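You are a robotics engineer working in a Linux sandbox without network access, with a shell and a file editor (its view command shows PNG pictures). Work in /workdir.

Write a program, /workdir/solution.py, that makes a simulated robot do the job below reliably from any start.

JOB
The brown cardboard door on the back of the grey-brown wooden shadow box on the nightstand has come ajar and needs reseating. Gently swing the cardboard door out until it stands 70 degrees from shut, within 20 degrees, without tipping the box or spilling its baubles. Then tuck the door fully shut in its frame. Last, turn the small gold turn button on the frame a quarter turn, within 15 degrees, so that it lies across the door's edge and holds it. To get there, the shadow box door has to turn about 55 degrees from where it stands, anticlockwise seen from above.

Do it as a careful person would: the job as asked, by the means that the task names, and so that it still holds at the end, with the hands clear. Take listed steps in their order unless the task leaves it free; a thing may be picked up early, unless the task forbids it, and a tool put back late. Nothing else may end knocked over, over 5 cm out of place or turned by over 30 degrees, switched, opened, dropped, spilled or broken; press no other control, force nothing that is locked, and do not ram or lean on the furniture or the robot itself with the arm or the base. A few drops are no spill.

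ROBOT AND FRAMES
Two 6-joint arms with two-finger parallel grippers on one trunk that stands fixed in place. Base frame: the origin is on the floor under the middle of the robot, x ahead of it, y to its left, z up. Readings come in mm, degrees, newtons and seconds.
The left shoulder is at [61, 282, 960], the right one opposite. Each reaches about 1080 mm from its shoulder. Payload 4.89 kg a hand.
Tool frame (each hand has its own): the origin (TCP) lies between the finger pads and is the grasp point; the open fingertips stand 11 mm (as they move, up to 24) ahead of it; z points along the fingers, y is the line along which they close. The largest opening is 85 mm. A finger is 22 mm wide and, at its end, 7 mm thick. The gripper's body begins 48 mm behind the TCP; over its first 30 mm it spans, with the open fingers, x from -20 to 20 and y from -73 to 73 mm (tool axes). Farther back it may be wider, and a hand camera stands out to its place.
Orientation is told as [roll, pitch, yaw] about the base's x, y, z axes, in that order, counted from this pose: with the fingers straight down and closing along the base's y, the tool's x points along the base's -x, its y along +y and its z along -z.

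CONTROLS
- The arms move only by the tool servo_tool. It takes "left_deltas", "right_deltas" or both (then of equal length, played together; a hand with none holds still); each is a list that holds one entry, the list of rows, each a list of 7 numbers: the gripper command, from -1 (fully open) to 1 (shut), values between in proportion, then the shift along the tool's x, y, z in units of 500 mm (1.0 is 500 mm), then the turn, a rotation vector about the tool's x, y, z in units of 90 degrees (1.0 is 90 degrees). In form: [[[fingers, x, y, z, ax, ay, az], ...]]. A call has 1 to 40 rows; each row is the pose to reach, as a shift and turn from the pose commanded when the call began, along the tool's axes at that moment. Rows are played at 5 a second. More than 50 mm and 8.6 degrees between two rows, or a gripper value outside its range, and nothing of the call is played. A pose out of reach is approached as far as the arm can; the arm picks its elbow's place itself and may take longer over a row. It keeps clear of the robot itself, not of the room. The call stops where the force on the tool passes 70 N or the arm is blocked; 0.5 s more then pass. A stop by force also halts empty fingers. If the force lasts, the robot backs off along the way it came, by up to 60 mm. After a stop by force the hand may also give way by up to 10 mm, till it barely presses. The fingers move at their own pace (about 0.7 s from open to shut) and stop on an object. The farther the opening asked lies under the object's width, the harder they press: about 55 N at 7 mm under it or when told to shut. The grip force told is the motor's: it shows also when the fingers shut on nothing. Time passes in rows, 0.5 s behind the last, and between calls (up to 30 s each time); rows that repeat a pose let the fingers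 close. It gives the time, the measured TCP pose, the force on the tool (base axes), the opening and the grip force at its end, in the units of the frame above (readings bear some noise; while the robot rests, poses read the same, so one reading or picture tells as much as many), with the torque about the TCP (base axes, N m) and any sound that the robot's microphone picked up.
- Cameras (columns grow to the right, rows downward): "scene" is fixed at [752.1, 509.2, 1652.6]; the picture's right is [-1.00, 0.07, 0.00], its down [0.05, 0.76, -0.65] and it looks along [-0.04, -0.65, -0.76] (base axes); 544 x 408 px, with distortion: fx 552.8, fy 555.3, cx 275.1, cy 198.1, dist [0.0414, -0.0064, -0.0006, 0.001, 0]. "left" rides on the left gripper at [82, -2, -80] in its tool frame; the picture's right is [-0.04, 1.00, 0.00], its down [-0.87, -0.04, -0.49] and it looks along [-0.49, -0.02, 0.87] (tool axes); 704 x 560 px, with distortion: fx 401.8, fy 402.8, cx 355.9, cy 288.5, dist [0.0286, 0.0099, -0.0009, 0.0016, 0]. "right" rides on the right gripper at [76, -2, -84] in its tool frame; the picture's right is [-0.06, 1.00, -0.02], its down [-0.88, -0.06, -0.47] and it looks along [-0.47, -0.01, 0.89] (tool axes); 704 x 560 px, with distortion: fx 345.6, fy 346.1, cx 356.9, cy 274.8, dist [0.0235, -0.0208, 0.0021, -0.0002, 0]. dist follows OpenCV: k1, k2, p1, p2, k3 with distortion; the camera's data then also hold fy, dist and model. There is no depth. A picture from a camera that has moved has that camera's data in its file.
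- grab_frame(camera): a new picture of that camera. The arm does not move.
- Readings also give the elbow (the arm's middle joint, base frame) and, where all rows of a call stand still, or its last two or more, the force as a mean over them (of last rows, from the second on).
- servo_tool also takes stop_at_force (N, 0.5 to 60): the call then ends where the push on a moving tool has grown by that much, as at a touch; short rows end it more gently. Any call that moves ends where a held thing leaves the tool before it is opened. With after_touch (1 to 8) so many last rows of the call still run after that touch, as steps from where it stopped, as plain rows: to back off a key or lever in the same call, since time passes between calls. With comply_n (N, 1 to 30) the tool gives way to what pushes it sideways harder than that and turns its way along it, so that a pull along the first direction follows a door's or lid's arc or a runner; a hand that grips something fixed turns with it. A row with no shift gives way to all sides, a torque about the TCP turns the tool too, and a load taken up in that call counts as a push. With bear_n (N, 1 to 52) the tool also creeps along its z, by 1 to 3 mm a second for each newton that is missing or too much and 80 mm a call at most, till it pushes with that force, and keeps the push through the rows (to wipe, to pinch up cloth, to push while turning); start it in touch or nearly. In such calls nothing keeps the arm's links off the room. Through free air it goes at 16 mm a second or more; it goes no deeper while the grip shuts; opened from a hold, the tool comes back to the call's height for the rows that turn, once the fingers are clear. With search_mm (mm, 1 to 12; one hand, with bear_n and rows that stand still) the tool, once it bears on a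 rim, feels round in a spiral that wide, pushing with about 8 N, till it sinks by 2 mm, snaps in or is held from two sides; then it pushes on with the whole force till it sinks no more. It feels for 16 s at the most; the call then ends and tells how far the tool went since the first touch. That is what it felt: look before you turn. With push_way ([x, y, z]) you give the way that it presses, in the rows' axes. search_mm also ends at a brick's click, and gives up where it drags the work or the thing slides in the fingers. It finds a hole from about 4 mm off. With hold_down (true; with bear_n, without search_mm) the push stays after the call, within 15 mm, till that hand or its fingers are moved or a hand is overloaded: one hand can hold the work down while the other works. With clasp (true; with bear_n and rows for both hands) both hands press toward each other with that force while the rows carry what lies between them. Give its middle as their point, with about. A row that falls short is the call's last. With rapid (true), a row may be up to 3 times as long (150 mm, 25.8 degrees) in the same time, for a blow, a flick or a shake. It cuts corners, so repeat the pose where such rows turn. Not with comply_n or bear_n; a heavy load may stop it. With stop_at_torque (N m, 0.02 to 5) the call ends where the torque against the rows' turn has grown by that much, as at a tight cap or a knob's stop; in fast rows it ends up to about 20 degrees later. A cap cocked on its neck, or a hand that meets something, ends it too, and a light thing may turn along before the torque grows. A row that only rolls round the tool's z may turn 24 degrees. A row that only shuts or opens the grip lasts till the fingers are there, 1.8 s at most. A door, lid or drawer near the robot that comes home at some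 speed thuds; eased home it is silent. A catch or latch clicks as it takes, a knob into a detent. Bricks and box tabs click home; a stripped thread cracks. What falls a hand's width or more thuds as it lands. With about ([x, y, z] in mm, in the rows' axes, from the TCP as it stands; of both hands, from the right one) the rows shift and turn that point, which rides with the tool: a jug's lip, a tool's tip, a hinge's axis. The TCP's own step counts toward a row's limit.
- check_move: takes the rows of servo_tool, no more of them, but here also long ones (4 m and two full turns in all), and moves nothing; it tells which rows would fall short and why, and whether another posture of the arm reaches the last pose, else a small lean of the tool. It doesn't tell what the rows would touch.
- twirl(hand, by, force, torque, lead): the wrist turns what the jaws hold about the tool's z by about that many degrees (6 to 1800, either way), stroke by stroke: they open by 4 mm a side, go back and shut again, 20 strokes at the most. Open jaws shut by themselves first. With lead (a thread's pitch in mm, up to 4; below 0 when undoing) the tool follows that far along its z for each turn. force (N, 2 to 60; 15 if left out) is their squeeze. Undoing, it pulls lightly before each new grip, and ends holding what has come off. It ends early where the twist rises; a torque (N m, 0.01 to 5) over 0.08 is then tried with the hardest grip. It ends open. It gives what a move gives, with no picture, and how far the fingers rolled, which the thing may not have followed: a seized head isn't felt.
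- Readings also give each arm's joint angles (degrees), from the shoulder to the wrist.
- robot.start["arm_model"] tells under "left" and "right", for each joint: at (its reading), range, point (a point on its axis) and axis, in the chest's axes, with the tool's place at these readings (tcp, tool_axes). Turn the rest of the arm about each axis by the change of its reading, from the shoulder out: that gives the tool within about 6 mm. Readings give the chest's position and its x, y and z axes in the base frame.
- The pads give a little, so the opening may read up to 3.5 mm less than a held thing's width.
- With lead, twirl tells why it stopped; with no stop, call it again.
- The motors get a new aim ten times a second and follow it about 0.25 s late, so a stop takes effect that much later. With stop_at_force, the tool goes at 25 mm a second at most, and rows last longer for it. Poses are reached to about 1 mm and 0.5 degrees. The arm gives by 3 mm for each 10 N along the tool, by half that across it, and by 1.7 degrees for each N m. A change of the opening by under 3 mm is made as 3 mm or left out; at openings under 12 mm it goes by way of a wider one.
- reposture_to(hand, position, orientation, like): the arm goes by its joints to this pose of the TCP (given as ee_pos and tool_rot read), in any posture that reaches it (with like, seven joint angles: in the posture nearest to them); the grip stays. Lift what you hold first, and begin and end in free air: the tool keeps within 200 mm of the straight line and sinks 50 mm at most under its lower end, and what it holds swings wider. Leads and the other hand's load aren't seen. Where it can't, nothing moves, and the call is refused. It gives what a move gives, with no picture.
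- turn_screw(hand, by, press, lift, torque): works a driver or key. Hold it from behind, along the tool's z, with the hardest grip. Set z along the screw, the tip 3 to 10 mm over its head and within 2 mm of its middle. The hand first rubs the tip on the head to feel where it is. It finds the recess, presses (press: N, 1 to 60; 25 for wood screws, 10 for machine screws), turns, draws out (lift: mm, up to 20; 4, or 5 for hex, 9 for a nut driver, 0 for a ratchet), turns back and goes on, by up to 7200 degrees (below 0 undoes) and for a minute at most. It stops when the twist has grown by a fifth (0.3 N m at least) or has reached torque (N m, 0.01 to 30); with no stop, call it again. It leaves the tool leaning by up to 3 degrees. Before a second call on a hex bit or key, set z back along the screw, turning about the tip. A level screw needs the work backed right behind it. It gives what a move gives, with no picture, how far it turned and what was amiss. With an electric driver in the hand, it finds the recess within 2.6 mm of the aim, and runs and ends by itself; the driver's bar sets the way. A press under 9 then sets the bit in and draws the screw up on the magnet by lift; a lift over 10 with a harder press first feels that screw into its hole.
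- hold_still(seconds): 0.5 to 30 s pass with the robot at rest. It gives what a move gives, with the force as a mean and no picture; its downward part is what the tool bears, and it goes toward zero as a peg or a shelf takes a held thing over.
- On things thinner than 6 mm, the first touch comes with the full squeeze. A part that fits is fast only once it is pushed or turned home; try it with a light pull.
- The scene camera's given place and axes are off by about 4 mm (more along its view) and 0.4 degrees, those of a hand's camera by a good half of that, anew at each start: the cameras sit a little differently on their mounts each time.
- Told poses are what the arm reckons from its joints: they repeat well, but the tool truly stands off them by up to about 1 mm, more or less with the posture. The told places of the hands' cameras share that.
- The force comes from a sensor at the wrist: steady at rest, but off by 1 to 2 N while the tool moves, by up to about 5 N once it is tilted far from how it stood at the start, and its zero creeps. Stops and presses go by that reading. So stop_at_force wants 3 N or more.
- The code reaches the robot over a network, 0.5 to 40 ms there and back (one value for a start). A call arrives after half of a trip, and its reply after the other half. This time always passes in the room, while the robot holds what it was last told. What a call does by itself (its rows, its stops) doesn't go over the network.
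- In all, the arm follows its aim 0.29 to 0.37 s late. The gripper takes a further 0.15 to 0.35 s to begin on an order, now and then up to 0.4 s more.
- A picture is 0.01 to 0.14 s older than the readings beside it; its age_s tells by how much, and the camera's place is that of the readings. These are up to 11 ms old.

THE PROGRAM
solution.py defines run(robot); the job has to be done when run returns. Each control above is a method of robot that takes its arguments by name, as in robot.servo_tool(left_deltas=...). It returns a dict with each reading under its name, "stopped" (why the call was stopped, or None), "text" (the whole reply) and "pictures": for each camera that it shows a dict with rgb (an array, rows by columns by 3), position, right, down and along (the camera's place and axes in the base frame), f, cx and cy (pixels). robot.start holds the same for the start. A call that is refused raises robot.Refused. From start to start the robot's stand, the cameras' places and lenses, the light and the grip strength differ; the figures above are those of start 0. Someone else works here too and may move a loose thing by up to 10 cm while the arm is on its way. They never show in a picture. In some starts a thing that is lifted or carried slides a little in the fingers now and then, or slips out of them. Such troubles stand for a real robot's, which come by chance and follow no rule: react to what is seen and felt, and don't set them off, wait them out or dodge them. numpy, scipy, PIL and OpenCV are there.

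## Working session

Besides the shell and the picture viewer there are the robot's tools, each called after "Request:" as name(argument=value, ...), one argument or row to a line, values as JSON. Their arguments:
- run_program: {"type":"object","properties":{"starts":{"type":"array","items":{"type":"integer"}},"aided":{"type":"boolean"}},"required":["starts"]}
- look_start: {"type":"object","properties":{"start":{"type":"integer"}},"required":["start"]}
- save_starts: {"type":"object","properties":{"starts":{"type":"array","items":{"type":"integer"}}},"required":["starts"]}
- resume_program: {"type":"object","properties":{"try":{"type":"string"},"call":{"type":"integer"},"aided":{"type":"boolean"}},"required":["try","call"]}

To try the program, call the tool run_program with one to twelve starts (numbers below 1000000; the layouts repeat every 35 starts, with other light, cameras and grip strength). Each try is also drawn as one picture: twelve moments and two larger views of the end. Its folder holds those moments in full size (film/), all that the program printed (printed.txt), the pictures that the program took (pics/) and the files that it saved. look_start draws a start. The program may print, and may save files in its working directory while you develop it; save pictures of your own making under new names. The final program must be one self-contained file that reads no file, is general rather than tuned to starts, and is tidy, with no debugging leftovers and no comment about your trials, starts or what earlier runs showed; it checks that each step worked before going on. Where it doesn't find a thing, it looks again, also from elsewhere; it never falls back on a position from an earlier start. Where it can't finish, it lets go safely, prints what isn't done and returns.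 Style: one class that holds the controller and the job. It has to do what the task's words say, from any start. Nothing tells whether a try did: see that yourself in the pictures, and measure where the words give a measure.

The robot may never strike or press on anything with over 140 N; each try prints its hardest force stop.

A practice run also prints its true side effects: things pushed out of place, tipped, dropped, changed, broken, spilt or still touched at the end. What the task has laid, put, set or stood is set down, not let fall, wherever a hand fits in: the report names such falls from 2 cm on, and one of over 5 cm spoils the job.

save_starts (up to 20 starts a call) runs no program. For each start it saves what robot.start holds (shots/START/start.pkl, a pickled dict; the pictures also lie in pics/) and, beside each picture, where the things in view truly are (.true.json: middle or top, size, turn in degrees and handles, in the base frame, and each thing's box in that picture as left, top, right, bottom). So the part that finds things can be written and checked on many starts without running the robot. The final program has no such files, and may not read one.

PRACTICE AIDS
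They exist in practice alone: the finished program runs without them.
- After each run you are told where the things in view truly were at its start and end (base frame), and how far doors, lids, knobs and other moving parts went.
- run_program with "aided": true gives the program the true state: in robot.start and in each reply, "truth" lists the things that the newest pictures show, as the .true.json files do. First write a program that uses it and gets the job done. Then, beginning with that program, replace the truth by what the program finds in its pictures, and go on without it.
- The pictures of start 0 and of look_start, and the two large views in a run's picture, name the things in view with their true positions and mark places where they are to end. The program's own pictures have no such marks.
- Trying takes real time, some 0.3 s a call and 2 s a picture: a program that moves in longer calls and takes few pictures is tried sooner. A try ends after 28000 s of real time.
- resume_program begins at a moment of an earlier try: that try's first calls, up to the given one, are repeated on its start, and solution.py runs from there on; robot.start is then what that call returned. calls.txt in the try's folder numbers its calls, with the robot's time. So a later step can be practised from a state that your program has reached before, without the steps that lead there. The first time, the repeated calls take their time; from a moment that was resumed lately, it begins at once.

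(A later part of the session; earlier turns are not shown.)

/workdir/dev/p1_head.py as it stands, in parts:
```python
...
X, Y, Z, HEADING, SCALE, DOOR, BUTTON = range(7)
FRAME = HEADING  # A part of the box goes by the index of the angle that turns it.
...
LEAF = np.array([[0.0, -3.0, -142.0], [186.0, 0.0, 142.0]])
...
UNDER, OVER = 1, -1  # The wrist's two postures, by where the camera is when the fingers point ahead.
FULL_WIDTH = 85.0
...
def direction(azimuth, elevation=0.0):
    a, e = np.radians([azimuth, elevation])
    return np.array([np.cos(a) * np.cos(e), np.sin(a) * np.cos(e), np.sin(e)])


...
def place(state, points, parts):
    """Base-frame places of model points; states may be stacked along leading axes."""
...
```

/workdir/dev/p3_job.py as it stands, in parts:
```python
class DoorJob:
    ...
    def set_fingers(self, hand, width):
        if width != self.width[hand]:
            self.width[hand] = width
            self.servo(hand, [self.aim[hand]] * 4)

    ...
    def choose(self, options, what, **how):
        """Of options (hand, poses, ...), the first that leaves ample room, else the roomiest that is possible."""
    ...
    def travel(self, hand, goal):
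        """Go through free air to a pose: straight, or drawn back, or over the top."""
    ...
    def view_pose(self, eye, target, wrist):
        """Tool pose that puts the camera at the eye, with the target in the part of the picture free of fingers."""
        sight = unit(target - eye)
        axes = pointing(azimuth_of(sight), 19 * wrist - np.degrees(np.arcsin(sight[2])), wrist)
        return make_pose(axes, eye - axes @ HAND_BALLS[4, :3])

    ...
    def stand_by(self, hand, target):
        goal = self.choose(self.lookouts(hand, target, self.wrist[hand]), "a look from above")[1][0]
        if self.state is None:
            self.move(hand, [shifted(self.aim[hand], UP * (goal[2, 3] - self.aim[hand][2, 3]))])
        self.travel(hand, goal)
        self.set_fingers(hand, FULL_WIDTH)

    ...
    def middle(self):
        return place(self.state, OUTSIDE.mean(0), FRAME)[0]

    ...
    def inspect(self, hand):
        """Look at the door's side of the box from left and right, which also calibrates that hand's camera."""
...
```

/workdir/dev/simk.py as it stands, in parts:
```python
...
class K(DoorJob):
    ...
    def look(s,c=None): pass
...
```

```bash
cd /workdir; ls; ls dev runs; cat dev/p1_head.py
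```

```text
dev
pics
runs
shots
solution.py
start0
dev:
aided.py
e1.py
e2.py
e3.py
e4.py
e5.py
e6.py
geo.py
lib0.py
mont.py
p1_head.py
p3_job.py
simk.py
why.py

runs:
003_start0
004_start0
005_start0
006_start0
007_start36
007_start38
007_start41
008_start40
008_start45
008_start56
008_start69
"""Reseat the shadow box's door: swing it out, tuck it shut and turn the button across its edge.

The box is light and stands loose, so the work is guided by sight: a wire model of box, door and
button is fitted to the edges in the pictures, together with the errors of the cameras' mounts.
Lengths are in mm, angles in degrees, poses are 4 x 4 matrices in the base frame.
"""
import itertools

import cv2
import numpy as np
from scipy.spatial.transform import Rotation

HANDS = ("left", "right")
CAMERAS = HANDS + ("scene",)
UP = np.array([0.0, 0.0, 1.0])

# The estimate: middle of the hinge line, heading and size of the box, angles of door and button.
X, Y, Z, HEADING, SCALE, DOOR, BUTTON = range(7)
FRAME = HEADING  # A part of the box goes by the index of the angle that turns it.

# The box at scale 1: x from the hinge to the button's side, y out through the door, z up.
# Blocks are (low corner, high corner); the button's are given upright, from its screw.
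OUTSIDE = np.array([[-16.0, -67.0, -158.0], [202.0, 1.0, 158.0]])
BAR = 14.0
LEAF = np.array([[0.0, -3.0, -142.0], [186.0, 0.0, 142.0]])
KNOB = np.array([[162.0, 0.0, -7.0], [176.0, 16.0, 7.0]])
SCREW = np.array([194.7, 1.0, 46.5])
PLATE = np.array([[-5.0, 0.3, -5.0], [5.0, 2.5, 25.0]])
FIN = np.array([[-1.3, 2.5, 7.0], [1.3, 11.5, 22.5]])
BOW = np.array([[43.0, -73.0, 158.0], [143.0, 7.0, 188.0]])

OPEN_ANGLE = 70.0
UNDER, OVER = 1, -1  # The wrist's two postures, by where the camera is when the fingers point ahead.
FULL_WIDTH = 85.0
CAGE_PLAY = 9.0  # Air between the door and either finger while it is led.
CAGE_DEPTH = 13.0
PUSH_SPOT = np.array([156.0, LEAF[1, 1], -55.0])
FIN_WIDTH = 15.0
TIP = 24.0  # How far the fingertips of a nearly shut hand stand ahead of the TCP.
# Balls (x, y, z, radius) that cover the hand in its tool frame; the first two are the fingers.
HAND_BALLS = np.array([[0, 0, 10, 18], [0, 0, -20, 30], [0, 28, -65, 32], [0, -28, -65, 32], [80, 0, -85, 32],
                       [0, 0, -110, 42], [-50, 0, -125, 32], [0, 0, -155, 42], [0, 0, -200, 42],
                       [0, 0, -250, 52]], float)


def unit(v):
    return v / np.linalg.norm(v, axis=-1, keepdims=True)


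def direction(azimuth, elevation=0.0):
    a, e = np.radians([azimuth, elevation])
    return np.array([np.cos(a) * np.cos(e), np.sin(a) * np.cos(e), np.sin(e)])


def azimuth_of(v):
    return np.degrees(np.arctan2(v[1], v[0]))


def make_pose(rotation, position):
    pose = np.eye(4)
    pose[:3, :3], pose[:3, 3] = rotation, position
    return pose


def shifted(pose, shift):
    return make_pose(pose[:3, :3], pose[:3, 3] + shift)


def backed(pose, distance):
    """The pose drawn back along the fingers."""
    return shifted(pose, -distance * pose[:3, 2])


def pointing(azimuth, dip, wrist):
    """Tool axes with the fingers toward that azimuth and dipped below level."""
    z, y = direction(azimuth, -dip), direction(azimuth + 90 * wrist)
    return np.column_stack([np.cross(y, z), y, z])


def difference(a, b):
    """Shift and rotation vector (degrees) from pose a to pose b, in a's axes."""
    step = np.linalg.solve(a, b)
    return step[:3, 3], Rotation.from_matrix(step[:3, :3]).as_rotvec(degrees=True)


def subdivide(poses, stride=35.0, swing=7.0):
    """The way from the first pose through the others, in steps of at most that length and angle."""
    steps = []
    for a, b in zip(poses, poses[1:]):
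        shift, turn = difference(a, b)
        count = int(max(np.linalg.norm(shift) / stride, np.linalg.norm(turn) / swing)) + 1
        for part in np.arange(1, count + 1) / count:
            steps.append(a @ make_pose(Rotation.from_rotvec(turn * part, degrees=True).as_matrix(), shift * part))
    return np.array(steps)


def changed(state, index, value):
    state = state.copy()
    state[index] = value
    return state


def place(state, points, parts):
    """Base-frame places of model points; states may be stacked along leading axes."""
    s = np.moveaxis(state[..., None], -2, 0)
    x, y, z = np.atleast_2d(points).astype(state.dtype).T
    on_button, on_door = (np.equal(parts, part).astype(state.dtype) for part in (BUTTON, DOOR))
    if on_button.any():
        a = np.radians(s[BUTTON] - 90) * on_button
        x, z = x * np.cos(a) + z * np.sin(a), z * np.cos(a) - x * np.sin(a)
        x, y, z = x + SCREW[0] * on_button, y + SCREW[1] * on_button, z + SCREW[2] * on_button
    a = np.radians(s[HEADING] + s[DOOR] * on_door)
    cos, sin = np.cos(a) * s[SCALE], np.sin(a) * s[SCALE]
    return np.stack([s[X] + x * cos - y * sin, s[Y] + x * sin + y * cos, s[Z] + z * s[SCALE]], -1)


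def part_axes(state, part):
    origin, *ends = place(state, np.vstack([np.zeros(3), np.eye(3)]), part)
    return origin, unit(ends - origin).T


def into_part(state, points, part):
    """Base-frame points in the model coordinates of a part."""
    origin, axes = part_axes(state, part)
    return (points - origin) @ axes / state[SCALE]


def block_distance(points, block):
    outside = np.maximum(block[0] - points, points - block[1])
    return np.linalg.norm(np.maximum(outside, 0), axis=-1) + np.minimum(outside.max(-1), 0)


def ball_gap(a, b):
    """Least distance between two sets of balls."""
    a, b = a[..., :, None, :], b[..., None, :, :]
    return (np.linalg.norm(a[..., :3] - b[..., :3], axis=-1) - a[..., 3] - b[..., 3]).min()


def cage_width(lean):
    """The opening that leaves the door its play between fingers that lean out of its plane."""
    lean = np.radians(lean)
    return (np.ptp(LEAF[:, 1]) + 2 * CAGE_PLAY + CAGE_DEPTH * np.tan(lean)) / np.cos(lean)


def measure_arm(start, hand):
    """Link lengths of an arm, from the robot's own model."""
    model = start["arm_model"][hand]
    point, axis, tcp = np.array(model["point"]), np.array(model["axis"]), np.array(model["tcp"])
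    upper, fore = (np.linalg.norm(np.cross(point[b] - point[a], axis[1])) for a, b in ((1, 3), (3, 4)))
    return dict(base=start["chest position"] + point[0] @ np.array(start["chest axes"]), upper=upper, fore=fore,
                offset=(point[5] - point[0]) @ axis[1], link=abs((point[6] - point[4]) @ axis[5]),
                tool=abs((tcp - point[5]) @ axis[6]), range=np.array(model["range"]))


def posture(arm, poses, wrist_sign):
    """For tool poses in the elbow-up posture: balls that cover hand and arm, and the room left to the joints."""
    tcp, tool_x, tool_z = poses[:, :3, 3], poses[:, :3, 0], poses[:, :3, 2]
    wrist = tcp - arm["tool"] * tool_z - arm["base"]
    radius = np.hypot(wrist[:, 0], wrist[:, 1])
    pan = np.arctan2(wrist[:, 1], wrist[:, 0]) - np.arcsin(np.clip(arm["offset"] / radius, -1, 1))
    ahead = np.column_stack([np.cos(pan), np.sin(pan), 0 * pan])
    side = np.cross(UP, ahead)
    link = wrist_sign * unit(np.cross(tool_z, side))
    inset = arm["offset"] * side
    end = wrist - arm["link"] * link - inset
    span, upper, fore = np.linalg.norm(end, axis=1), arm["upper"], arm["fore"]
    bend = np.arccos(np.clip((span ** 2 - upper ** 2 - fore ** 2) / (2 * upper * fore), -1, 1))
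    lean = np.arctan2((end * ahead).sum(1), end[:, 2]) - np.arctan2(fore * np.sin(bend), upper + fore * np.cos(bend))
    elbow = upper * (np.sin(lean)[:, None] * ahead + np.cos(lean)[:, None] * UP)
    pitch = lean + bend + np.arctan2(link[:, 2], (link * ahead).sum(1))
    yaw = np.arccos((tool_z * side).sum(1))
    roll = np.arccos(np.clip(-(tool_x * link).sum(1), -1, 1))
    angles = np.degrees(np.column_stack([lean, bend, pitch, yaw, roll]))
    low, high = arm["range"][[1, 3, 4, 5, 6]].T
    low[3] = 180 - high[3]
    room = min(3 * (angles - low).min(), 3 * (high - angles).min(), (upper + fore - span).min(),
               radius.min() - abs(arm["offset"]) - 40)

    centres = [tcp + poses[:, :3, :3] @ ball[:3] for ball in HAND_BALLS]
    radii = list(HAND_BALLS[:, 3])
    for a, b, count, thickness in ((end + inset, end, 3, 55), (end, elbow, 7, 48), (elbow + inset, inset, 7, 62)):
        centres += [arm["base"] + a + (b - a) * part for part in np.linspace(0, 1, count)]
        radii += [thickness] * count
    centres = np.stack(centres, 1)
    return np.dstack([centres, np.broadcast_to(radii, centres.shape[:2])]), room
```

```bash
cd /workdir; cat dev/p3_job.py
```

```text
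class DoorJob:
    """The controller and the job. A step that cannot be done raises RuntimeError."""

    def __init__(self, robot):
        self.robot = robot
        self.readings = robot.start
        self.arms = {hand: measure_arm(robot.start, hand) for hand in HANDS}
        self.aim = {hand: self.pose(hand) for hand in HANDS}
        self.width = {hand: FULL_WIDTH for hand in HANDS}
        self.safe_height = max(pose[2, 3] for pose in self.aim.values()) + 100
        self.wrist = {hand: UNDER for hand in HANDS}
        self.way_out = None
        self.state = None
        self.init_sight()

    # Moving

    def pose(self, hand):
        turn = Rotation.from_euler("xyz", self.readings[f"{hand}_tool_rot"], degrees=True).as_matrix()
        return make_pose(turn @ np.diag([-1.0, 1.0, -1.0]), self.readings[f"{hand}_ee_pos"])

    def balls(self, hand):
        return posture(self.arms[hand], self.pose(hand)[None], self.wrist[hand])[0][0]

    def servo(self, hand, poses, stride=35.0, swing=7.0, **stops):
        """Lead a hand through the poses and let it settle. Returns why it did not get there, or None."""
        steps = subdivide([self.aim[hand], *poses, poses[-1], poses[-1]], stride, swing)
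        fingers = 1 - 2 * self.width[hand] / FULL_WIDTH
        for batch in np.array_split(steps, (len(steps) + 39) // 40):
            moves = [difference(self.aim[hand], step) for step in batch]
            rows = [[fingers, *(shift / 500).tolist(), *(turn / 90).tolist()] for shift, turn in moves]
            self.readings = self.robot.servo_tool(**{f"{hand}_deltas": [rows]}, **stops)
            miss, twist = map(np.linalg.norm, difference(batch[-1], self.pose(hand)))
            trouble = self.readings["stopped"] or ("it fell short" if miss > 12 or twist > 5 else None)
            # Short moves add up exactly; after a long one the reading tells the aim better.
            far = np.linalg.norm(moves[-1][0]) > 80
            self.aim[hand] = self.pose(hand) if trouble or far else batch[-1]
            if trouble:
                return trouble
        return None

    def move(self, hand, poses, stride=35.0, swing=7.0, **stops):
        trouble = self.servo(hand, poses, stride, swing, **stops)
        if trouble:
            raise RuntimeError(f"the {hand} hand was stopped: {trouble}")

    def set_fingers(self, hand, width):
        if width != self.width[hand]:
            self.width[hand] = width
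            self.servo(hand, [self.aim[hand]] * 4)

    def margin(self, hand, poses, touching=False, wrist=None):
        """Least room on a way: to the joints' limits, the robot itself, the box and what may stand around it."""
        balls, room = posture(self.arms[hand], subdivide([poses[0], *poses]), wrist or self.wrist[hand])
        other = self.balls(HANDS[hand == "left"])
        room = min(room, ball_gap(balls, other) - 20, ball_gap(balls[:, :8], balls[:, -13:]) + 10)
        if self.state is None:
            return room
        (_, back, foot), (side, _, _) = OUTSIDE
        top, far = BOW[1, 2], 2000.0
        blocks = [(FRAME, OUTSIDE), (FRAME, BOW), (DOOR, LEAF), (DOOR, KNOB),
                  (FRAME, np.array([[-far, -far, -far], [far, far, foot]])),
                  (FRAME, np.array([[-far, -far, -far], [far, back, top]])),
                  (FRAME, np.array([[side + 170, -far, -far], [side + 400, 120, top]]))]
        if touching:
            balls = balls[:, 2:]
        for part, block in blocks:
            distance = block_distance(into_part(self.state, balls[..., :3], part), block) * self.state[SCALE]
            room = min(room, (distance - balls[..., 3]).min() + 10)
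        return room

    def choose(self, options, what, **how):
        """Of options (hand, poses, ...), the first that leaves ample room, else the roomiest that is possible."""
        best, most = None, 10.0
        for option in options:
            room = self.margin(option[0], option[1], **how)
            if room > 35:
                return option
            if room > most:
                best, most = option, room + 2
        if best is None:
            raise RuntimeError(f"there is no room for {what}")
        return best

    def travel(self, hand, goal):
        """Go through free air to a pose: straight, or drawn back, or over the top."""
        start = self.aim[hand]
        ways = []
        for lift, back in itertools.product((0.0, 0.5, 1.0), (0, 60, 130)):
            vias = [backed(start, back), backed(goal, back)]
            vias = [shifted(via, UP * lift * max(self.safe_height - via[2, 3], 0)) for via in vias]
            ways += [[start, vias[1], goal], [start, vias[0], goal], [start, *vias, goal]]
        self.move(hand, self.choose([(hand, way) for way in ways], f"the {hand} hand's way")[1][1:])

    def view_pose(self, eye, target, wrist):
        """Tool pose that puts the camera at the eye, with the target in the part of the picture free of fingers."""
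        sight = unit(target - eye)
        axes = pointing(azimuth_of(sight), 19 * wrist - np.degrees(np.arcsin(sight[2])), wrist)
        return make_pose(axes, eye - axes @ HAND_BALLS[4, :3])

    def lookouts(self, hand, target, wrist):
        """Options for a hand high on its own side, out of the other's way, with its camera on the target."""
        base = self.arms[hand]["base"]
        options = []
        for rise, outward, reach in itertools.product((50, -30), (35, 45, 25), (420, 480, 360)):
            eye = base + reach * direction(azimuth_of(target - base) + outward * np.sign(base[1]))
            eye[2] = self.safe_height + rise
            options.append((hand, [self.view_pose(eye, target, wrist)]))
        return options

    def stand_by(self, hand, target):
        goal = self.choose(self.lookouts(hand, target, self.wrist[hand]), "a look from above")[1][0]
        if self.state is None:
            self.move(hand, [shifted(self.aim[hand], UP * (goal[2, 3] - self.aim[hand][2, 3]))])
        self.travel(hand, goal)
        self.set_fingers(hand, FULL_WIDTH)

    def turn_wrist_over(self, hand):
        """Change to the posture in which a level hand carries its wrist and camera high above the nightstand."""
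        for _, (goal,) in self.lookouts(hand, self.middle(), OVER):
            if self.margin(hand, [goal], wrist=OVER) < 20:
                continue
            pan, lift, _, bend, _, yaw, _ = self.readings[f"{hand}_joint angles"]
            turn = Rotation.from_matrix(goal[:3, :3] @ np.diag([-1.0, 1.0, -1.0])).as_euler("xyz", degrees=True)
            try:
                self.readings = self.robot.reposture_to(hand=hand, position=goal[:3, 3].tolist(), orientation=turn.tolist(),
                                                        like=[pan, lift, 0.0, bend, 0.0, -yaw, 0.0])
            except self.robot.Refused as e:
                print('REFUSED', e)
                continue
            self.aim[hand] = self.pose(hand)
            if self.readings[f"{hand}_joint angles"][5] * yaw < 0:
                self.wrist[hand] = OVER
                return
        raise RuntimeError(f"the {hand} wrist cannot be turned over")

    def middle(self):
        return place(self.state, OUTSIDE.mean(0), FRAME)[0]

    def tip_pose(self, part, angle, point, axes):
        """Tool pose with the fingertips at a point of a part turned to that angle; the axes are the part's own."""
        state = changed(self.state, part, angle)
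        return backed(make_pose(part_axes(state, part)[1] @ axes, place(state, point, part)[0]), TIP)

    def cage_pose(self, angle, dip, lean):
        """The fingers astride the door's top edge near its free corner, the hand leaning out of the door's plane."""
        tilt = Rotation.from_euler("x", -lean, degrees=True).as_matrix()
        sin, tan = np.sin(np.radians(lean)), np.tan(np.radians(lean))
        inset = np.array([14, CAGE_DEPTH * tan / 2, CAGE_DEPTH + cage_width(lean) * sin / 2]) / self.state[SCALE]
        corner = np.array([LEAF[1, 0], LEAF[:, 1].mean(), LEAF[1, 2]])
        return self.tip_pose(DOOR, angle, corner - inset, tilt @ pointing(180, dip, UNDER))

    def push_pose(self, angle):
        """The shut fingers' upper edge on the door, below the knob, where a push does not tip the box."""
        spot = place(changed(self.state, DOOR, angle), PUSH_SPOT, DOOR)[0]
        axes = pointing(self.state[HEADING] - 90, 12, OVER)
        return backed(make_pose(axes, spot - 11 * axes[:, 0]), TIP)

    def pinch_pose(self, angle, stand_off=0.0):
        """The fingers on either side of the button's fin, their tips just clear of its plate."""
        point = [0, PLATE[1, 1] + 2.8, FIN[:, 2].mean()]
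        return backed(self.tip_pose(BUTTON, angle, point, pointing(-90, 0, OVER)), stand_off)

    def approach(self, hand, goal):
        """Go to the pose that goal() gives and look from there, until the box is where it was taken to be."""
        for _ in range(4):
            planned = goal()
            self.travel(hand, planned)
            self.look()
            shift, turn = map(np.linalg.norm, difference(planned, goal()))
            if shift < 10 and turn < 5:
                return
        raise RuntimeError("the box does not stay in place")

    def inspect(self, hand):
        """Look at the door's side of the box from left and right, which also calibrates that hand's camera."""
        for azimuths in ((35, 25, 10), (-35, -25, -10)):
            target = place(self.state, LEAF.mean(0), FRAME)[0]
            options = [(hand, [self.view_pose(target + distance * direction(self.state[HEADING] + 90 + a, e), target, OVER)])
                       for a, e, distance in itertools.product(azimuths, (25, 40), (390, 340))]
            self.travel(hand, self.choose(options, "a close look")[1][0])
            self.set_fingers(hand, FULL_WIDTH)
            self.look([hand])

    # The job

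    def swing_door(self, goal):
        """Lead the door to an angle, loosely between the fingers, so that no force is put on the box."""
        for _ in range(3):
            arc = np.linspace(self.state[DOOR], goal, 8)
            order = HANDS[::-1] if self.busy == "right" else HANDS
            options = [(hand, [backed(self.cage_pose(arc[0], *hold), 60), *(self.cage_pose(a, *hold) for a in arc),
                               backed(self.cage_pose(goal, *hold), 60)], hold)
                       for lean in (10, 25, 38, 48) for hand in order for hold in ((70, lean), (55, lean), (85, lean))]
            hand, _, hold = self.choose(options, "swinging the door", touching=True)
            self.engage(hand)
            self.approach(hand, lambda: backed(self.cage_pose(self.state[DOOR], *hold), 60))
            self.set_fingers(hand, cage_width(hold[1]))
            begin = self.state[DOOR]
            play = np.degrees(CAGE_PLAY / (LEAF[1, 0] * self.state[SCALE]))
            arc = np.linspace(begin, goal + play * np.sign(goal - begin), 30)
            self.way_out = hand, self.width[hand]
            self.move(hand, [backed(self.cage_pose(begin, *hold), d) for d in (45, 0)], 8, stop_at_force=6)
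            self.move(hand, [self.cage_pose(a, *hold) for a in (*arc, arc[-1], goal)])
            self.move(hand, [backed(self.cage_pose(goal, *hold), 60)], 12)
            self.way_out = None
            self.set_fingers(hand, FULL_WIDTH)
            self.expect(DOOR, goal)
            self.look()
            if abs(self.state[DOOR] - goal) < 7:
                return
        raise RuntimeError(f"the door stands at {self.state[DOOR]:.0f} degrees instead of {goal:.0f}")

    def engage(self, hand):
        """Make a hand the working one; the other stands by."""
        if self.busy not in (None, hand):
            self.stand_by(self.busy, self.middle())
        self.busy = hand

    def front_hand(self):
        """Engage the hand that best reaches the door's face and the button."""
        self.engage(None)
        poses = [backed(self.push_pose(self.state[DOOR]), 50), self.pinch_pose(90, 120)]
        shut, self.state = self.state, changed(self.state, DOOR, 0)
        poses += [self.pinch_pose(a, d) for a, d in ((90, 0), (0, 0), (0, 70))]
        try:
            self.busy = self.choose([(hand, poses) for hand in HANDS], "working on the door's face", touching=True, wrist=OVER)[0]
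        finally:
            self.state = shut
        self.turn_wrist_over(self.busy)
        return self.busy

    def push_shut(self, hand):
        """Ease the door home with the fingertips, going just far enough beyond flush to seat it."""
        for beyond in (2.0, 3.0, 4.0):
            self.approach(hand, lambda: backed(self.push_pose(self.state[DOOR]), 50))
            self.set_fingers(hand, 0.0)
            begin = max(self.state[DOOR], 0) + 4
            home = -np.degrees(beyond / (PUSH_SPOT[0] * self.state[SCALE]))
            self.way_out = hand, 0.0
            self.move(hand, [self.push_pose(a) for a in np.linspace(begin, 3, 4)], 6)
            self.move(hand, [self.push_pose(a) for a in (home, home, home, 1)], 1.0)
            self.move(hand, [backed(self.push_pose(1), 60)], 15)
            self.way_out = None
            self.expect(DOOR, 0.0)
            self.inspect(hand)
            if self.state[DOOR] < 0.7:
                return
        raise RuntimeError(f"the door stays {self.state[DOOR]:.1f} degrees open")

    def turn_button(self, hand):
        """Pinch the button's fin and roll the hand about the screw: a push would slide the box instead."""
        for _ in range(3):
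            self.approach(hand, lambda: self.pinch_pose(0, 60))
            self.approach(hand, lambda: self.pinch_pose(self.state[BUTTON], 40))
            self.set_fingers(hand, FIN_WIDTH)
            begin = self.state[BUTTON]
            self.way_out = hand, FIN_WIDTH
            self.move(hand, [self.pinch_pose(begin, 15), self.pinch_pose(begin)], 4, stop_at_force=6)
            self.set_fingers(hand, 0.0)
            self.servo(hand, [self.pinch_pose(a) for a in np.linspace(begin, 1.5, 36)], stop_at_torque=0.5)
            self.set_fingers(hand, FIN_WIDTH)
            self.move(hand, [backed(self.aim[hand], 60)], 8)
            self.way_out = None
            self.set_fingers(hand, FULL_WIDTH)
            self.expect(BUTTON, 0.0)
            self.look()
            if abs(self.state[BUTTON]) < 8:
                return
        raise RuntimeError("the button does not turn")

    def work(self):
        self.busy = None
        self.locate()
        self.swing_door(OPEN_ANGLE)
        self.readings = self.robot.hold_still(seconds=1.5)
        self.swing_door(21.0)
        hand = self.front_hand()
        self.inspect(hand)
        self.push_shut(hand)
        self.turn_button(hand)
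        self.stand_by(hand, self.middle())
        self.look()
```

```bash
cd /workdir; cat dev/aided.py; echo ------; cat dev/simk.py; echo ------; cat dev/why.py; echo -----; cat dev/geo.py; echo ----; cat dev/mont.py
```

```text
import pickle
np.set_printoptions(precision=1, suppress=True, linewidth=200)
class Aided(DoorJob):
    def init_sight(self):
        self.log = []; self.truth = {}; self.moves = []; self.epoch = 0
        self.note(self.robot.start)
        for c in CAMERAS: self.keep(c, self.robot.start['pictures'][c], 'start')
    def note(self, r):
        for t in r.get('truth', []): self.truth[t['name']] = t
    def keep(self, c, pic, tag):
        self.log.append(dict(cam=c, pic=pic, tag=tag, epoch=self.epoch, truth=dict(self.truth), readings={k: v for k, v in self.readings.items() if k.startswith(('left', 'right', 'chest', 'arm_', 'time'))}))
    def true_state(self):
        d, b = self.truth['shadow box door'], self.truth['shadow box turn button']
        v = np.array(b['pivot']) - d['pivot']
        return np.array([*d['pivot'], azimuth_of(v) - 0.3, np.hypot(*v[:2]) / 194.7, d['now'], b['now']])
    def locate(self):
        t = place(self.true_state(), OUTSIDE.mean(0), FRAME)[0] + np.random.default_rng().uniform(-50, 50, 3)
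        for h in HANDS: self.stand_by(h, t)
        self.look(CAMERAS)
    def look(self, cams=HANDS):
        self.nlook = getattr(self, 'nlook', 0) + 1
        for c in cams:
            r = self.robot.grab_frame(camera=c); self.note(r); self.keep(c, r['pictures'][c], self.nlook)
        self.state = self.true_state()
    def expect(self, i, v): self.epoch += 1
    def servo(self, hand, poses, *a, **k):
        a0 = self.aim[hand]
        t = super().servo(hand, poses, *a, **k); self.note(self.readings)
        r = self.readings
        self.moves.append(dict(hand=hand, poses=[a0, *poses], got=self.pose(hand), F=r[hand + '_wrist_force'], T=r[hand + '_ft_torque'], w=r[hand + '_width'], q=r[hand + '_joint angles'], elbow=r[hand + '_elbow'], t=r['time_s'], state=self.true_state(), stop=t, text=r['text']))
        if t: print('STOP', t)
        return t
def run(robot):
    j = Aided(robot)
    try: j.work()
    except RuntimeError as e: print('FAIL', e)
    pickle.dump(dict(log=j.log, moves=j.moves, truth=j.truth), open('data.pkl', 'wb'))
    print(j.busy, j.true_state() - j.moves[0]['state'])
------
import sys,json,pickle
exec(open('/workdir/dev/p1_head.py').read()+open('/workdir/dev/p3_job.py').read())
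np.set_printoptions(precision=0, suppress=True, linewidth=200)
def true_state(T):
    d, b = T['shadow box door'], T['shadow box turn button']
    v = np.array(b['pivot']) - d['pivot']
    return np.array([*d['pivot'], azimuth_of(v) - 0.3, np.hypot(*v[:2]) / 194.7, d['now'], b['now']])
class Fake:
    def __init__(s,i):
        s.start=pickle.load(open(f'/workdir/shots/{i}/start.pkl','rb'))
        s.T={t['name']:t for t in json.load(open(f'/workdir/shots/{i}/pics/000_scene.true.json'))['things']}
    def hold_still(s,seconds): return s.start
class K(DoorJob):
    shift=np.zeros(7)
    def init_sight(s): s.notes=[]; s.len=0
    def pose(s,h): return s.aim[h] if hasattr(s,'aim') else super().pose(h)
    def servo(s,h,poses,stride=35,swing=7,**k): s.len+=len(subdivide([s.aim[h],*poses],stride,swing)); s.aim[h]=poses[-1]
    def locate(s):
        st=true_state(s.robot.T)
        for h in HANDS: s.stand_by(h,place(st,OUTSIDE.mean(0),FRAME)[0])
        s.state=st+s.shift
    def turn_wrist_over(s,h):
        s.aim[h]=s.choose(s.lookouts(h,s.middle(),OVER),'flip',wrist=OVER)[1][0]; s.wrist[h]=OVER
    def look(s,c=None): pass
    def expect(s,i,v): s.state=changed(s.state,i,v)
    def choose(s,o,what,**how):
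        r=super().choose(o,what,**how)
        k=[x is r for x in o].index(True); m=s.margin(r[0],r[1],**how)
        if 'door' in what or k or m<30: s.notes.append('%s:%s%s(%.0f)'%(what.split()[-1][:4],r[0][0],'%d/%d'%r[2] if len(r)>2 else k,m))
        return r
if __name__=='__main__':
  rng=np.random.default_rng(0)
  for i in range(35):
    for rep in range(int(sys.argv[1])):
        j=K(Fake(i))
        if rep: j.shift=np.r_[100*direction(rng.uniform(0,360)),rng.uniform(-10,10),0,0,0]
        try: j.work(); e=''
        except RuntimeError as x: e='FAIL '+str(x)
        if rep==0 and len(sys.argv)==2 or e: print(i,j.shift[:4] if rep else '',j.len,' '.join(j.notes),e)
------
import sys
src=open('/workdir/dev/simk.py').read().replace("if __name__=='__main__':","if 0:")
src=src.replace("exec(open('/workdir/dev/p1_head.py').read()+","DBG={}\nexec(open('/workdir/dev/p1_head.py').read().replace('    centres = [tcp','    DBG.update(angles=angles,span=span,radius=radius)\\n    centres = [tcp')+")
exec(src)
def show(j,hand,poses,how):
    balls,room=posture(j.arms[hand],subdivide([poses[0],*poses]),how.get('wrist') or j.wrist[hand]); d=dict(DBG)
    other=j.balls(HANDS[hand=='left'])
    print('  ',hand,'room %.0f other %.0f self %.0f total %.0f'%(room,ball_gap(balls,other)-20,ball_gap(balls[:,:8],balls[:,-13:])+10,j.margin(hand,poses,**how)),'min',d['angles'].min(0),'max',d['angles'].max(0),'span',d['span'].min().round(),d['span'].max().round(),'rad',d['radius'].min().round())
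class W(K):
    def choose(s,o,what,**how):
        try: return super().choose(o,what,**how)
        except RuntimeError:
            print(what,s.notes)
            for x in o[:1] if 'way' in what else sorted(o,key=lambda x:-s.margin(x[0],x[1],**how))[:2]: show(s,x[0],x[1],how)
            if 'way' in what: show(s,o[0][0],o[0][1][:1],how); show(s,o[0][0],o[0][1][-1:],how)
            raise
for a in sys.argv[1:]:
    i,*sh=map(int,a.split(','))
    j=W(Fake(i)); print(a,end=' ')
    if sh: j.shift=np.r_[sh[0],sh[1],0,sh[2],0,0,0]
    try: j.work(); print('ok')
    except RuntimeError: pass
-----
import numpy as np,cv2,pickle
exec(open('/workdir/dev/lib0.py').read())
def proj(pic,X):
    R=np.array([pic['right'],pic['down'],pic['along']]); c=(X-pic['position'])@R.T
    x,y=c[...,0]/c[...,2],c[...,1]/c[...,2]; k1,k2,p1,p2,k3=pic['dist']; r=x*x+y*y; g=1+k1*r+k2*r*r
    return np.stack([pic['f']*(x*g+2*p1*x*y+p2*(r+2*x*x))+pic['cx'],pic['fy']*(y*g+p1*(r+2*y*y)+2*p2*x*y)+pic['cy']],-1)
def ortho(pic,O,a,b,ar,br,ppm,tick=10,gam=0.7):
    A=np.arange(ar[0],ar[1],np.sign(ar[1]-ar[0])/ppm);Bv=np.arange(br[0],br[1],np.sign(br[1]-br[0])/ppm)
    X=O+A[None,:,None]*a+Bv[:,None,None]*b
    uv=proj(pic,X).astype(np.float32)
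    im=cv2.remap(np.asarray(pic['rgb'])[...,::-1].copy(),uv[...,0],uv[...,1],cv2.INTER_CUBIC)
    im=(255*(im/255.)**gam).astype(np.uint8)
    for t in range(-400,400,tick):
        if min(ar)<=t<=max(ar):
            x=int(abs(t-ar[0])*ppm);im[::6,min(x,im.shape[1]-1)]=(0,255,0);cv2.putText(im,str(t),(x,10),0,0.35,(0,255,255),1)
        if min(br)<=t<=max(br):
            y=int(abs(t-br[0])*ppm);im[min(y,im.shape[0]-1),::6]=(0,255,0);cv2.putText(im,str(t),(0,y),0,0.35,(0,255,255),1)
    return im
----
import sys,cv2,numpy as np
# usage: out cols scale rot files...
out,cols,sc,rot=sys.argv[1],int(sys.argv[2]),float(sys.argv[3]),int(sys.argv[4])
ims=[]
for f in sys.argv[5:]:
    im=cv2.imread(f)
    if rot and 'scene' not in f: im=im[::-1,::-1].copy()
    im=cv2.resize(im,(int(704*sc),int(560*sc)),interpolation=cv2.INTER_AREA)
    cv2.putText(im,'/'.join(f.split('/')[-3::2]),(3,14),0,0.45,(0,255,255),1)
    ims.append(im)
while len(ims)%cols: ims.append(ims[0]*0)
cv2.imwrite(out,np.vstack([np.hstack(ims[i:i+cols]) for i in range(0,len(ims),cols)]))
```

```bash
cd /workdir; ls runs/008_start40 runs/008_start40/pics runs/008_start40/film | head -60; cat runs/008_start40/printed.txt | head -40; python3 -c "
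import pickle
s=pickle.load(open('shots/0/start.pkl','rb'))
print(s.keys()); print(s['arm_model']['left'])"
```

```text
runs/008_start40:
calls.txt
film
film.png
pics
pics.pkl
printed.txt
solution.py

runs/008_start40/film:
00_0s.png
01_8s.png
02_13s.png
03_24s.png
04_29s.png
05_35s.png
06_45s.png
07_52s.png
08_57s.png
09_63s.png
10_68s.png
11_73s.png

runs/008_start40/pics:
000_left.json
000_left.png
000_right.json
000_right.png
000_scene.json
000_scene.png
004_left.json
004_left.png
free door 15.0 dB [0. 0. 0.] Fn 1.04 | 19 door 15.9 dB [0. 0. 0.] Fn 0.53 | 21 door 18.1 dB [0. 0. 0.] Fn 0.53 | 25 door 21.9 dB [0. 0. 0.] Fn 0.59 | 40 door 36.0 dB [0. 0. 0.] Fn 0.63 | 72 door 69.0 dB [0. 0. 0.] Fn -0.24 | 
free door 69.0 dB [0. 0. 0.] Fn -0.03 | 85 door 75.4 dB [0. 0. 0.] Fn -0.28 | 88 door 79.5 dB [0. 0. 0.] Fn -0.66 | 91 door 82.1 dB [0. 0. 0.] Fn -0.49 | 94 door 85.1 dB [0. 0. 0.] Fn -0.77 | free door 85.1 dB [0. 0. 0.] Fn -0.05 | 
free door 85.1 dB [0. 0. 0.] Fn 0.72 | 10 door 85.1 dB [0. 0. 0.] Fn 0.50 | 8 door 85.1 dB [1. 0. 0.] Fn 1.44 | 6 door 85.1 dB [3. 0. 0.] Fn 1.21 | 4 door 85.2 dB [6. 0. 0.] Fn 1.50 | 2 door 85.2 dB [8. 0. 0.] Fn 1.30 | 12 door 85.2 dB [8. 0. 0.] Fn -0.25 | 
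[0.7, 0.3, -0.2][0.4, 0.3, -0.3][0.3, 0.4, -0.3][0.6, 0.2, -0.2]dict_keys(['stopped', 'text', 'time_s', 'left_ee_pos', 'left_tool_rot', 'left_wrist_force', 'left_ft_torque', 'left_width', 'left_grasp_force', 'left_joint angles', 'left_elbow', 'right_ee_pos', 'right_tool_rot', 'right_wrist_force', 'right_ft_torque', 'right_width', 'right_grasp_force', 'right_joint angles', 'right_elbow', 'chest position', 'chest axes', 'pictures', 'arm_model'])
{'at': [-0.5, 6.05, 0.0, 79.22, 85.29, 90.01, -0.53], 'range': [[-170.0, 170.0], [-95.0, 112.0], [0.0, 0.0], [2.0, 164.0], [-66.0, 273.0], [-170.0, 170.0], [-175.0, 175.0]], 'point': [[60.0, 420.0, 0.0], [61.2, 282.0, 0.0], [61.2, 282.0, 0.0], [104.8, 413.4, 422.6], [495.5, 416.8, 455.0], [496.6, 289.8, 455.0], [596.6, 290.7, 355.0]], 'axis': [[0.0, 0.0, -1.0], [-0.0087, 1.0, 0.0], [0.0, 0.0, 0.0], [-0.0087, 1.0, 0.0], [0.0087, -1.0, 0.0], [1.0, 0.0087, 0.0004], [-0.0004, -0.0002, 1.0]], 'slides': [False, False, False, False, False, False, False], 'tcp': [596.7, 290.7, 213.0], 'tool_axes': [[-1.0, 0.0005, -0.0004], [0.0005, 1.0, 0.0002], [0.0004, 0.0002, -1.0]]}
```

View /workdir/start0/pics/000_scene.png

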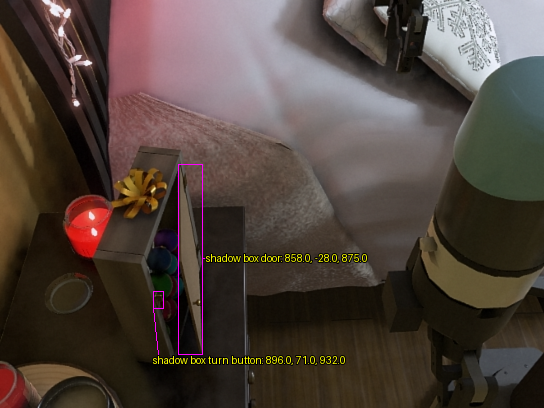

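```bash
cd /workdir; python3 - <<'E'
s=open('dev/p3_job.py').read()
s=s.replace('''        for rise, outward, reach in itertools.product((50, -30), (35, 45, 25), (420, 480, 360)):''','''        angles = (35, 45, 25) if wrist == UNDER else (-10, 0, -20)
        for rise, outward, reach in itertools.product((50, -30), angles, (420, 480, 360)):''')
a=s.index('    def inspect(self, hand):'); b=s.index('    # The job')
s=s[:a]+'''    def inspect(self, hand):
        """Look at the door's side of the box from two directions, which also calibrates that hand's camera."""
        last = np.inf
        for azimuths in ((-30, -15, 0, 15, 30), (30, 45, 15, 60, 0, -45)):
            target = place(self.state, LEAF.mean(0), FRAME)[0]
            outward = self.state[HEADING] + 90
            options = [(hand, [self.view_pose(target + distance * direction(outward + a, e), target, OVER)], a)
                       for a, e, distance in itertools.product(azimuths, (25, 40), (390, 330)) if abs(a - last) >= 30]
            _, (goal,), last = self.choose(options, "a close look")
            self.travel(hand, goal)
            self.set_fingers(hand, FULL_WIDTH)
            self.look([hand])

'''+s[b:]
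s=s.replace('''        self.stand_by(hand, self.middle())
        self.look()
''','''        self.inspect(hand)
''')
open('dev/p3_job.py','w').write(s)
s=open('dev/simk.py').read()
s=s.replace("'%d/%d'%r[2] if len(r)>2 else k","str(r[2]).replace(' ','') if len(r)>2 else k")
open('dev/simk.py','w').write(s)
E
python3 dev/simk.py 1 | cut -c1-220
```

```text
0  392 door:l(70,10)(45) door:l(70,10)(44) face:l0(58) 
1  378 door:l(70,10)(44) door:l(70,10)(44) face:l0(49) look:l-15(38) look:l-15(38) look:l-15(38) 
2  400 door:r(70,38)(42) door:r(55,25)(33) face:r1(58) 
3  373 door:l(70,10)(44) door:l(70,10)(44) face:r1(54) look:r15(53) look:r15(53) look:r15(53) 
4  384 door:l(70,10)(45) door:l(70,10)(44) face:l0(58) 
5  374 door:l(70,10)(44) door:l(70,10)(44) face:l0(52) look:l15(78) look:l15(78) look:l15(78) 
6  180 door:r(70,10)(45) door:r(70,10)(44) face:r1(58) look:r45(49) FAIL there is no room for the right hand's way
7  391 door:l(70,10)(39) door:l(70,10)(43) face:l0(58) 
8  371 door:l(70,10)(44) door:l(70,10)(44) face:l0(56) look:l15(45) look:l15(45) look:l15(45) 
9  390 door:l(70,10)(45) door:l(70,10)(44) face:l0(58) look:l-30(41) look:l-30(41) look:l-30(41) 
10  370 door:l(70,10)(45) door:l(70,10)(44) face:l0(58) look:l0(62) look:l0(62) look:l0(62) 
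11  395 door:l(70,48)(36) door:l(55,38)(25) face:l0(30) look:l-15(72) look:l-15(72) look:l-15(72) 
12  395 door:l(70,25)(47) door:l(55,25)(33) face:l0(58) look:l-30(52) look:l-30(52) look:l-30(52) 
13  376 door:l(55,10)(38) way:l3(38) door:l(55,10)(44) face:l0(42) look:l0(31) look:l0(31) look:l0(31) 
14  377 door:l(70,10)(45) door:l(70,10)(44) face:l0(58) look:l15(61) look:l15(61) look:l15(61) 
15  364 door:l(70,10)(44) door:l(70,10)(44) face:l0(53) look:l0(32) look:l0(32) look:l0(32) 
16  375 door:l(70,10)(45) door:l(70,10)(44) face:r1(58) look:r15(54) look:r15(54) look:r15(54) 
17  373 door:l(70,10)(45) door:l(70,10)(44) face:r1(58) look:r-15(85) look:r-15(85) look:r-15(85) 
18  367 door:l(70,10)(44) door:l(70,10)(44) face:l0(45) look:l0(18) way:l0(18) way:l0(18) look:l0(18) way:l0(18) way:l0(18) look:l0(18) way:l0(18) 
19  393 door:r(70,10)(45) door:r(70,10)(44) face:r1(58) look:r30(46) look:r30(46) look:r30(46) 
20  379 door:l(70,10)(45) way:l0(17) door:l(70,10)(44) abov:l6(44) face:r1(58) look:r30(37) look:r30(37) look:r30(37) 
21  377 door:l(70,10)(44) door:l(70,10)(44) face:l0(52) look:l15(67) look:l15(67) look:l15(67) 
22  386 door:l(70,10)(44) door:l(70,10)(44) face:r1(56) look:r30(37) look:r30(37) look:r30(37) 
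23  167 door:l(70,10)(45) door:l(70,10)(44) face:l0(57) flip:l2(39) look:l-15(66) FAIL there is no room for a close look
24  380 door:l(70,10)(45) door:l(70,10)(44) face:l0(58) look:l-30(38) look:l-30(38) look:l-30(38) 
25  387 door:l(70,10)(44) door:l(70,10)(44) face:l0(56) look:l-30(48) look:l-30(48) look:l-30(48) 
26  360 door:l(70,10)(44) door:l(70,10)(44) face:l0(52) look:l0(36) look:l0(36) look:l0(36) 
27  366 door:l(70,10)(44) door:l(70,10)(44) face:l0(56) look:l-30(45) look:l0(68) look:l-30(45) look:l0(68) look:l-30(45) look:l0(68) 
28  370 door:l(70,10)(45) door:l(70,10)(44) face:l0(56) look:l0(50) look:l0(50) look:l0(50) 
29  377 door:l(70,10)(44) door:l(70,10)(44) face:l0(55) look:l15(61) look:l15(61) look:l15(61) 
30  388 door:l(70,10)(45) door:l(70,10)(44) face:l0(58) 
31  382 door:l(70,10)(44) door:l(70,10)(44) face:l0(55) 
32  364 door:l(70,10)(44) door:l(70,10)(44) face:l0(55) look:l0(53) look:l0(53) look:l0(53) 
33  382 door:l(70,10)(44) door:l(70,10)(44) face:l0(56) look:l-30(50) look:l-30(50) look:l-30(50) 
34  364 door:l(70,10)(44) door:l(70,10)(44) face:l0(50) look:l0(40) look:l0(40) look:l0(40) 
```

```bash
cd /workdir; python3 dev/why.py 6 23 | cut -c1-250; sed -i 's/(25, 40), (390, 330)) if/(25, 40), (380, 320, 260)) if/' dev/p3_job.py; python3 dev/simk.py 1 | cut -c1-150 | awk '{print}' | grep -E "FAIL|\([12]?[0-9]\)"
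```

```text
6 the right hand's way ['door:r(70,10)(45)', 'door:r(70,10)(44)', 'face:r1(58)', 'look:r45(49)']
   right room -54 other 234 self 133 total -54 min [ -3.  54. -43.  18.   0.] max [ 54. 132. 291. 114. 129.] span 333.0 727.0 rad 301.0
   right room 101 other 234 self 136 total 101 min [  3. 130.  37. 114.   3.] max [  3. 130.  37. 114.   3.] span 345.0 345.0 rad 326.0
   right room 49 other 443 self 133 total 49 min [ 54.  54. 252.  26. 129.] max [ 54.  54. 252.  26. 129.] span 727.0 727.0 rad 649.0
23 a close look ['door:l(70,10)(45)', 'door:l(70,10)(44)', 'face:l0(57)', 'flip:l2(39)', 'look:l-15(66)']
   left room -7 other 339 self 86 total -7 min [-27. 142. -16. 147.  36.] max [-27. 142. -16. 147.  36.] span 270.0 270.0 rad 167.0
   left room 34 other 97 self -11 total -11 min [ 36.  83. -53.  21.  81.] max [ 36.  83. -53.  21.  81.] span 610.0 610.0 rad 510.0
6  388 door:r(70,10)(45) door:r(70,10)(44) face:r1(58) look:r30(37) look:r30(37) way:r0(25) look:r30(37) 
11  403 door:l(70,48)(36) door:l(55,38)(25) face:l0(30) look:l-30(37) look:l-30(37) look:l-30(37) 
20  378 door:l(70,10)(45) way:l0(17) door:l(70,10)(44) abov:l6(44) face:r1(58) look:r30(39) look:r30(39) look:r30(39) 
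```

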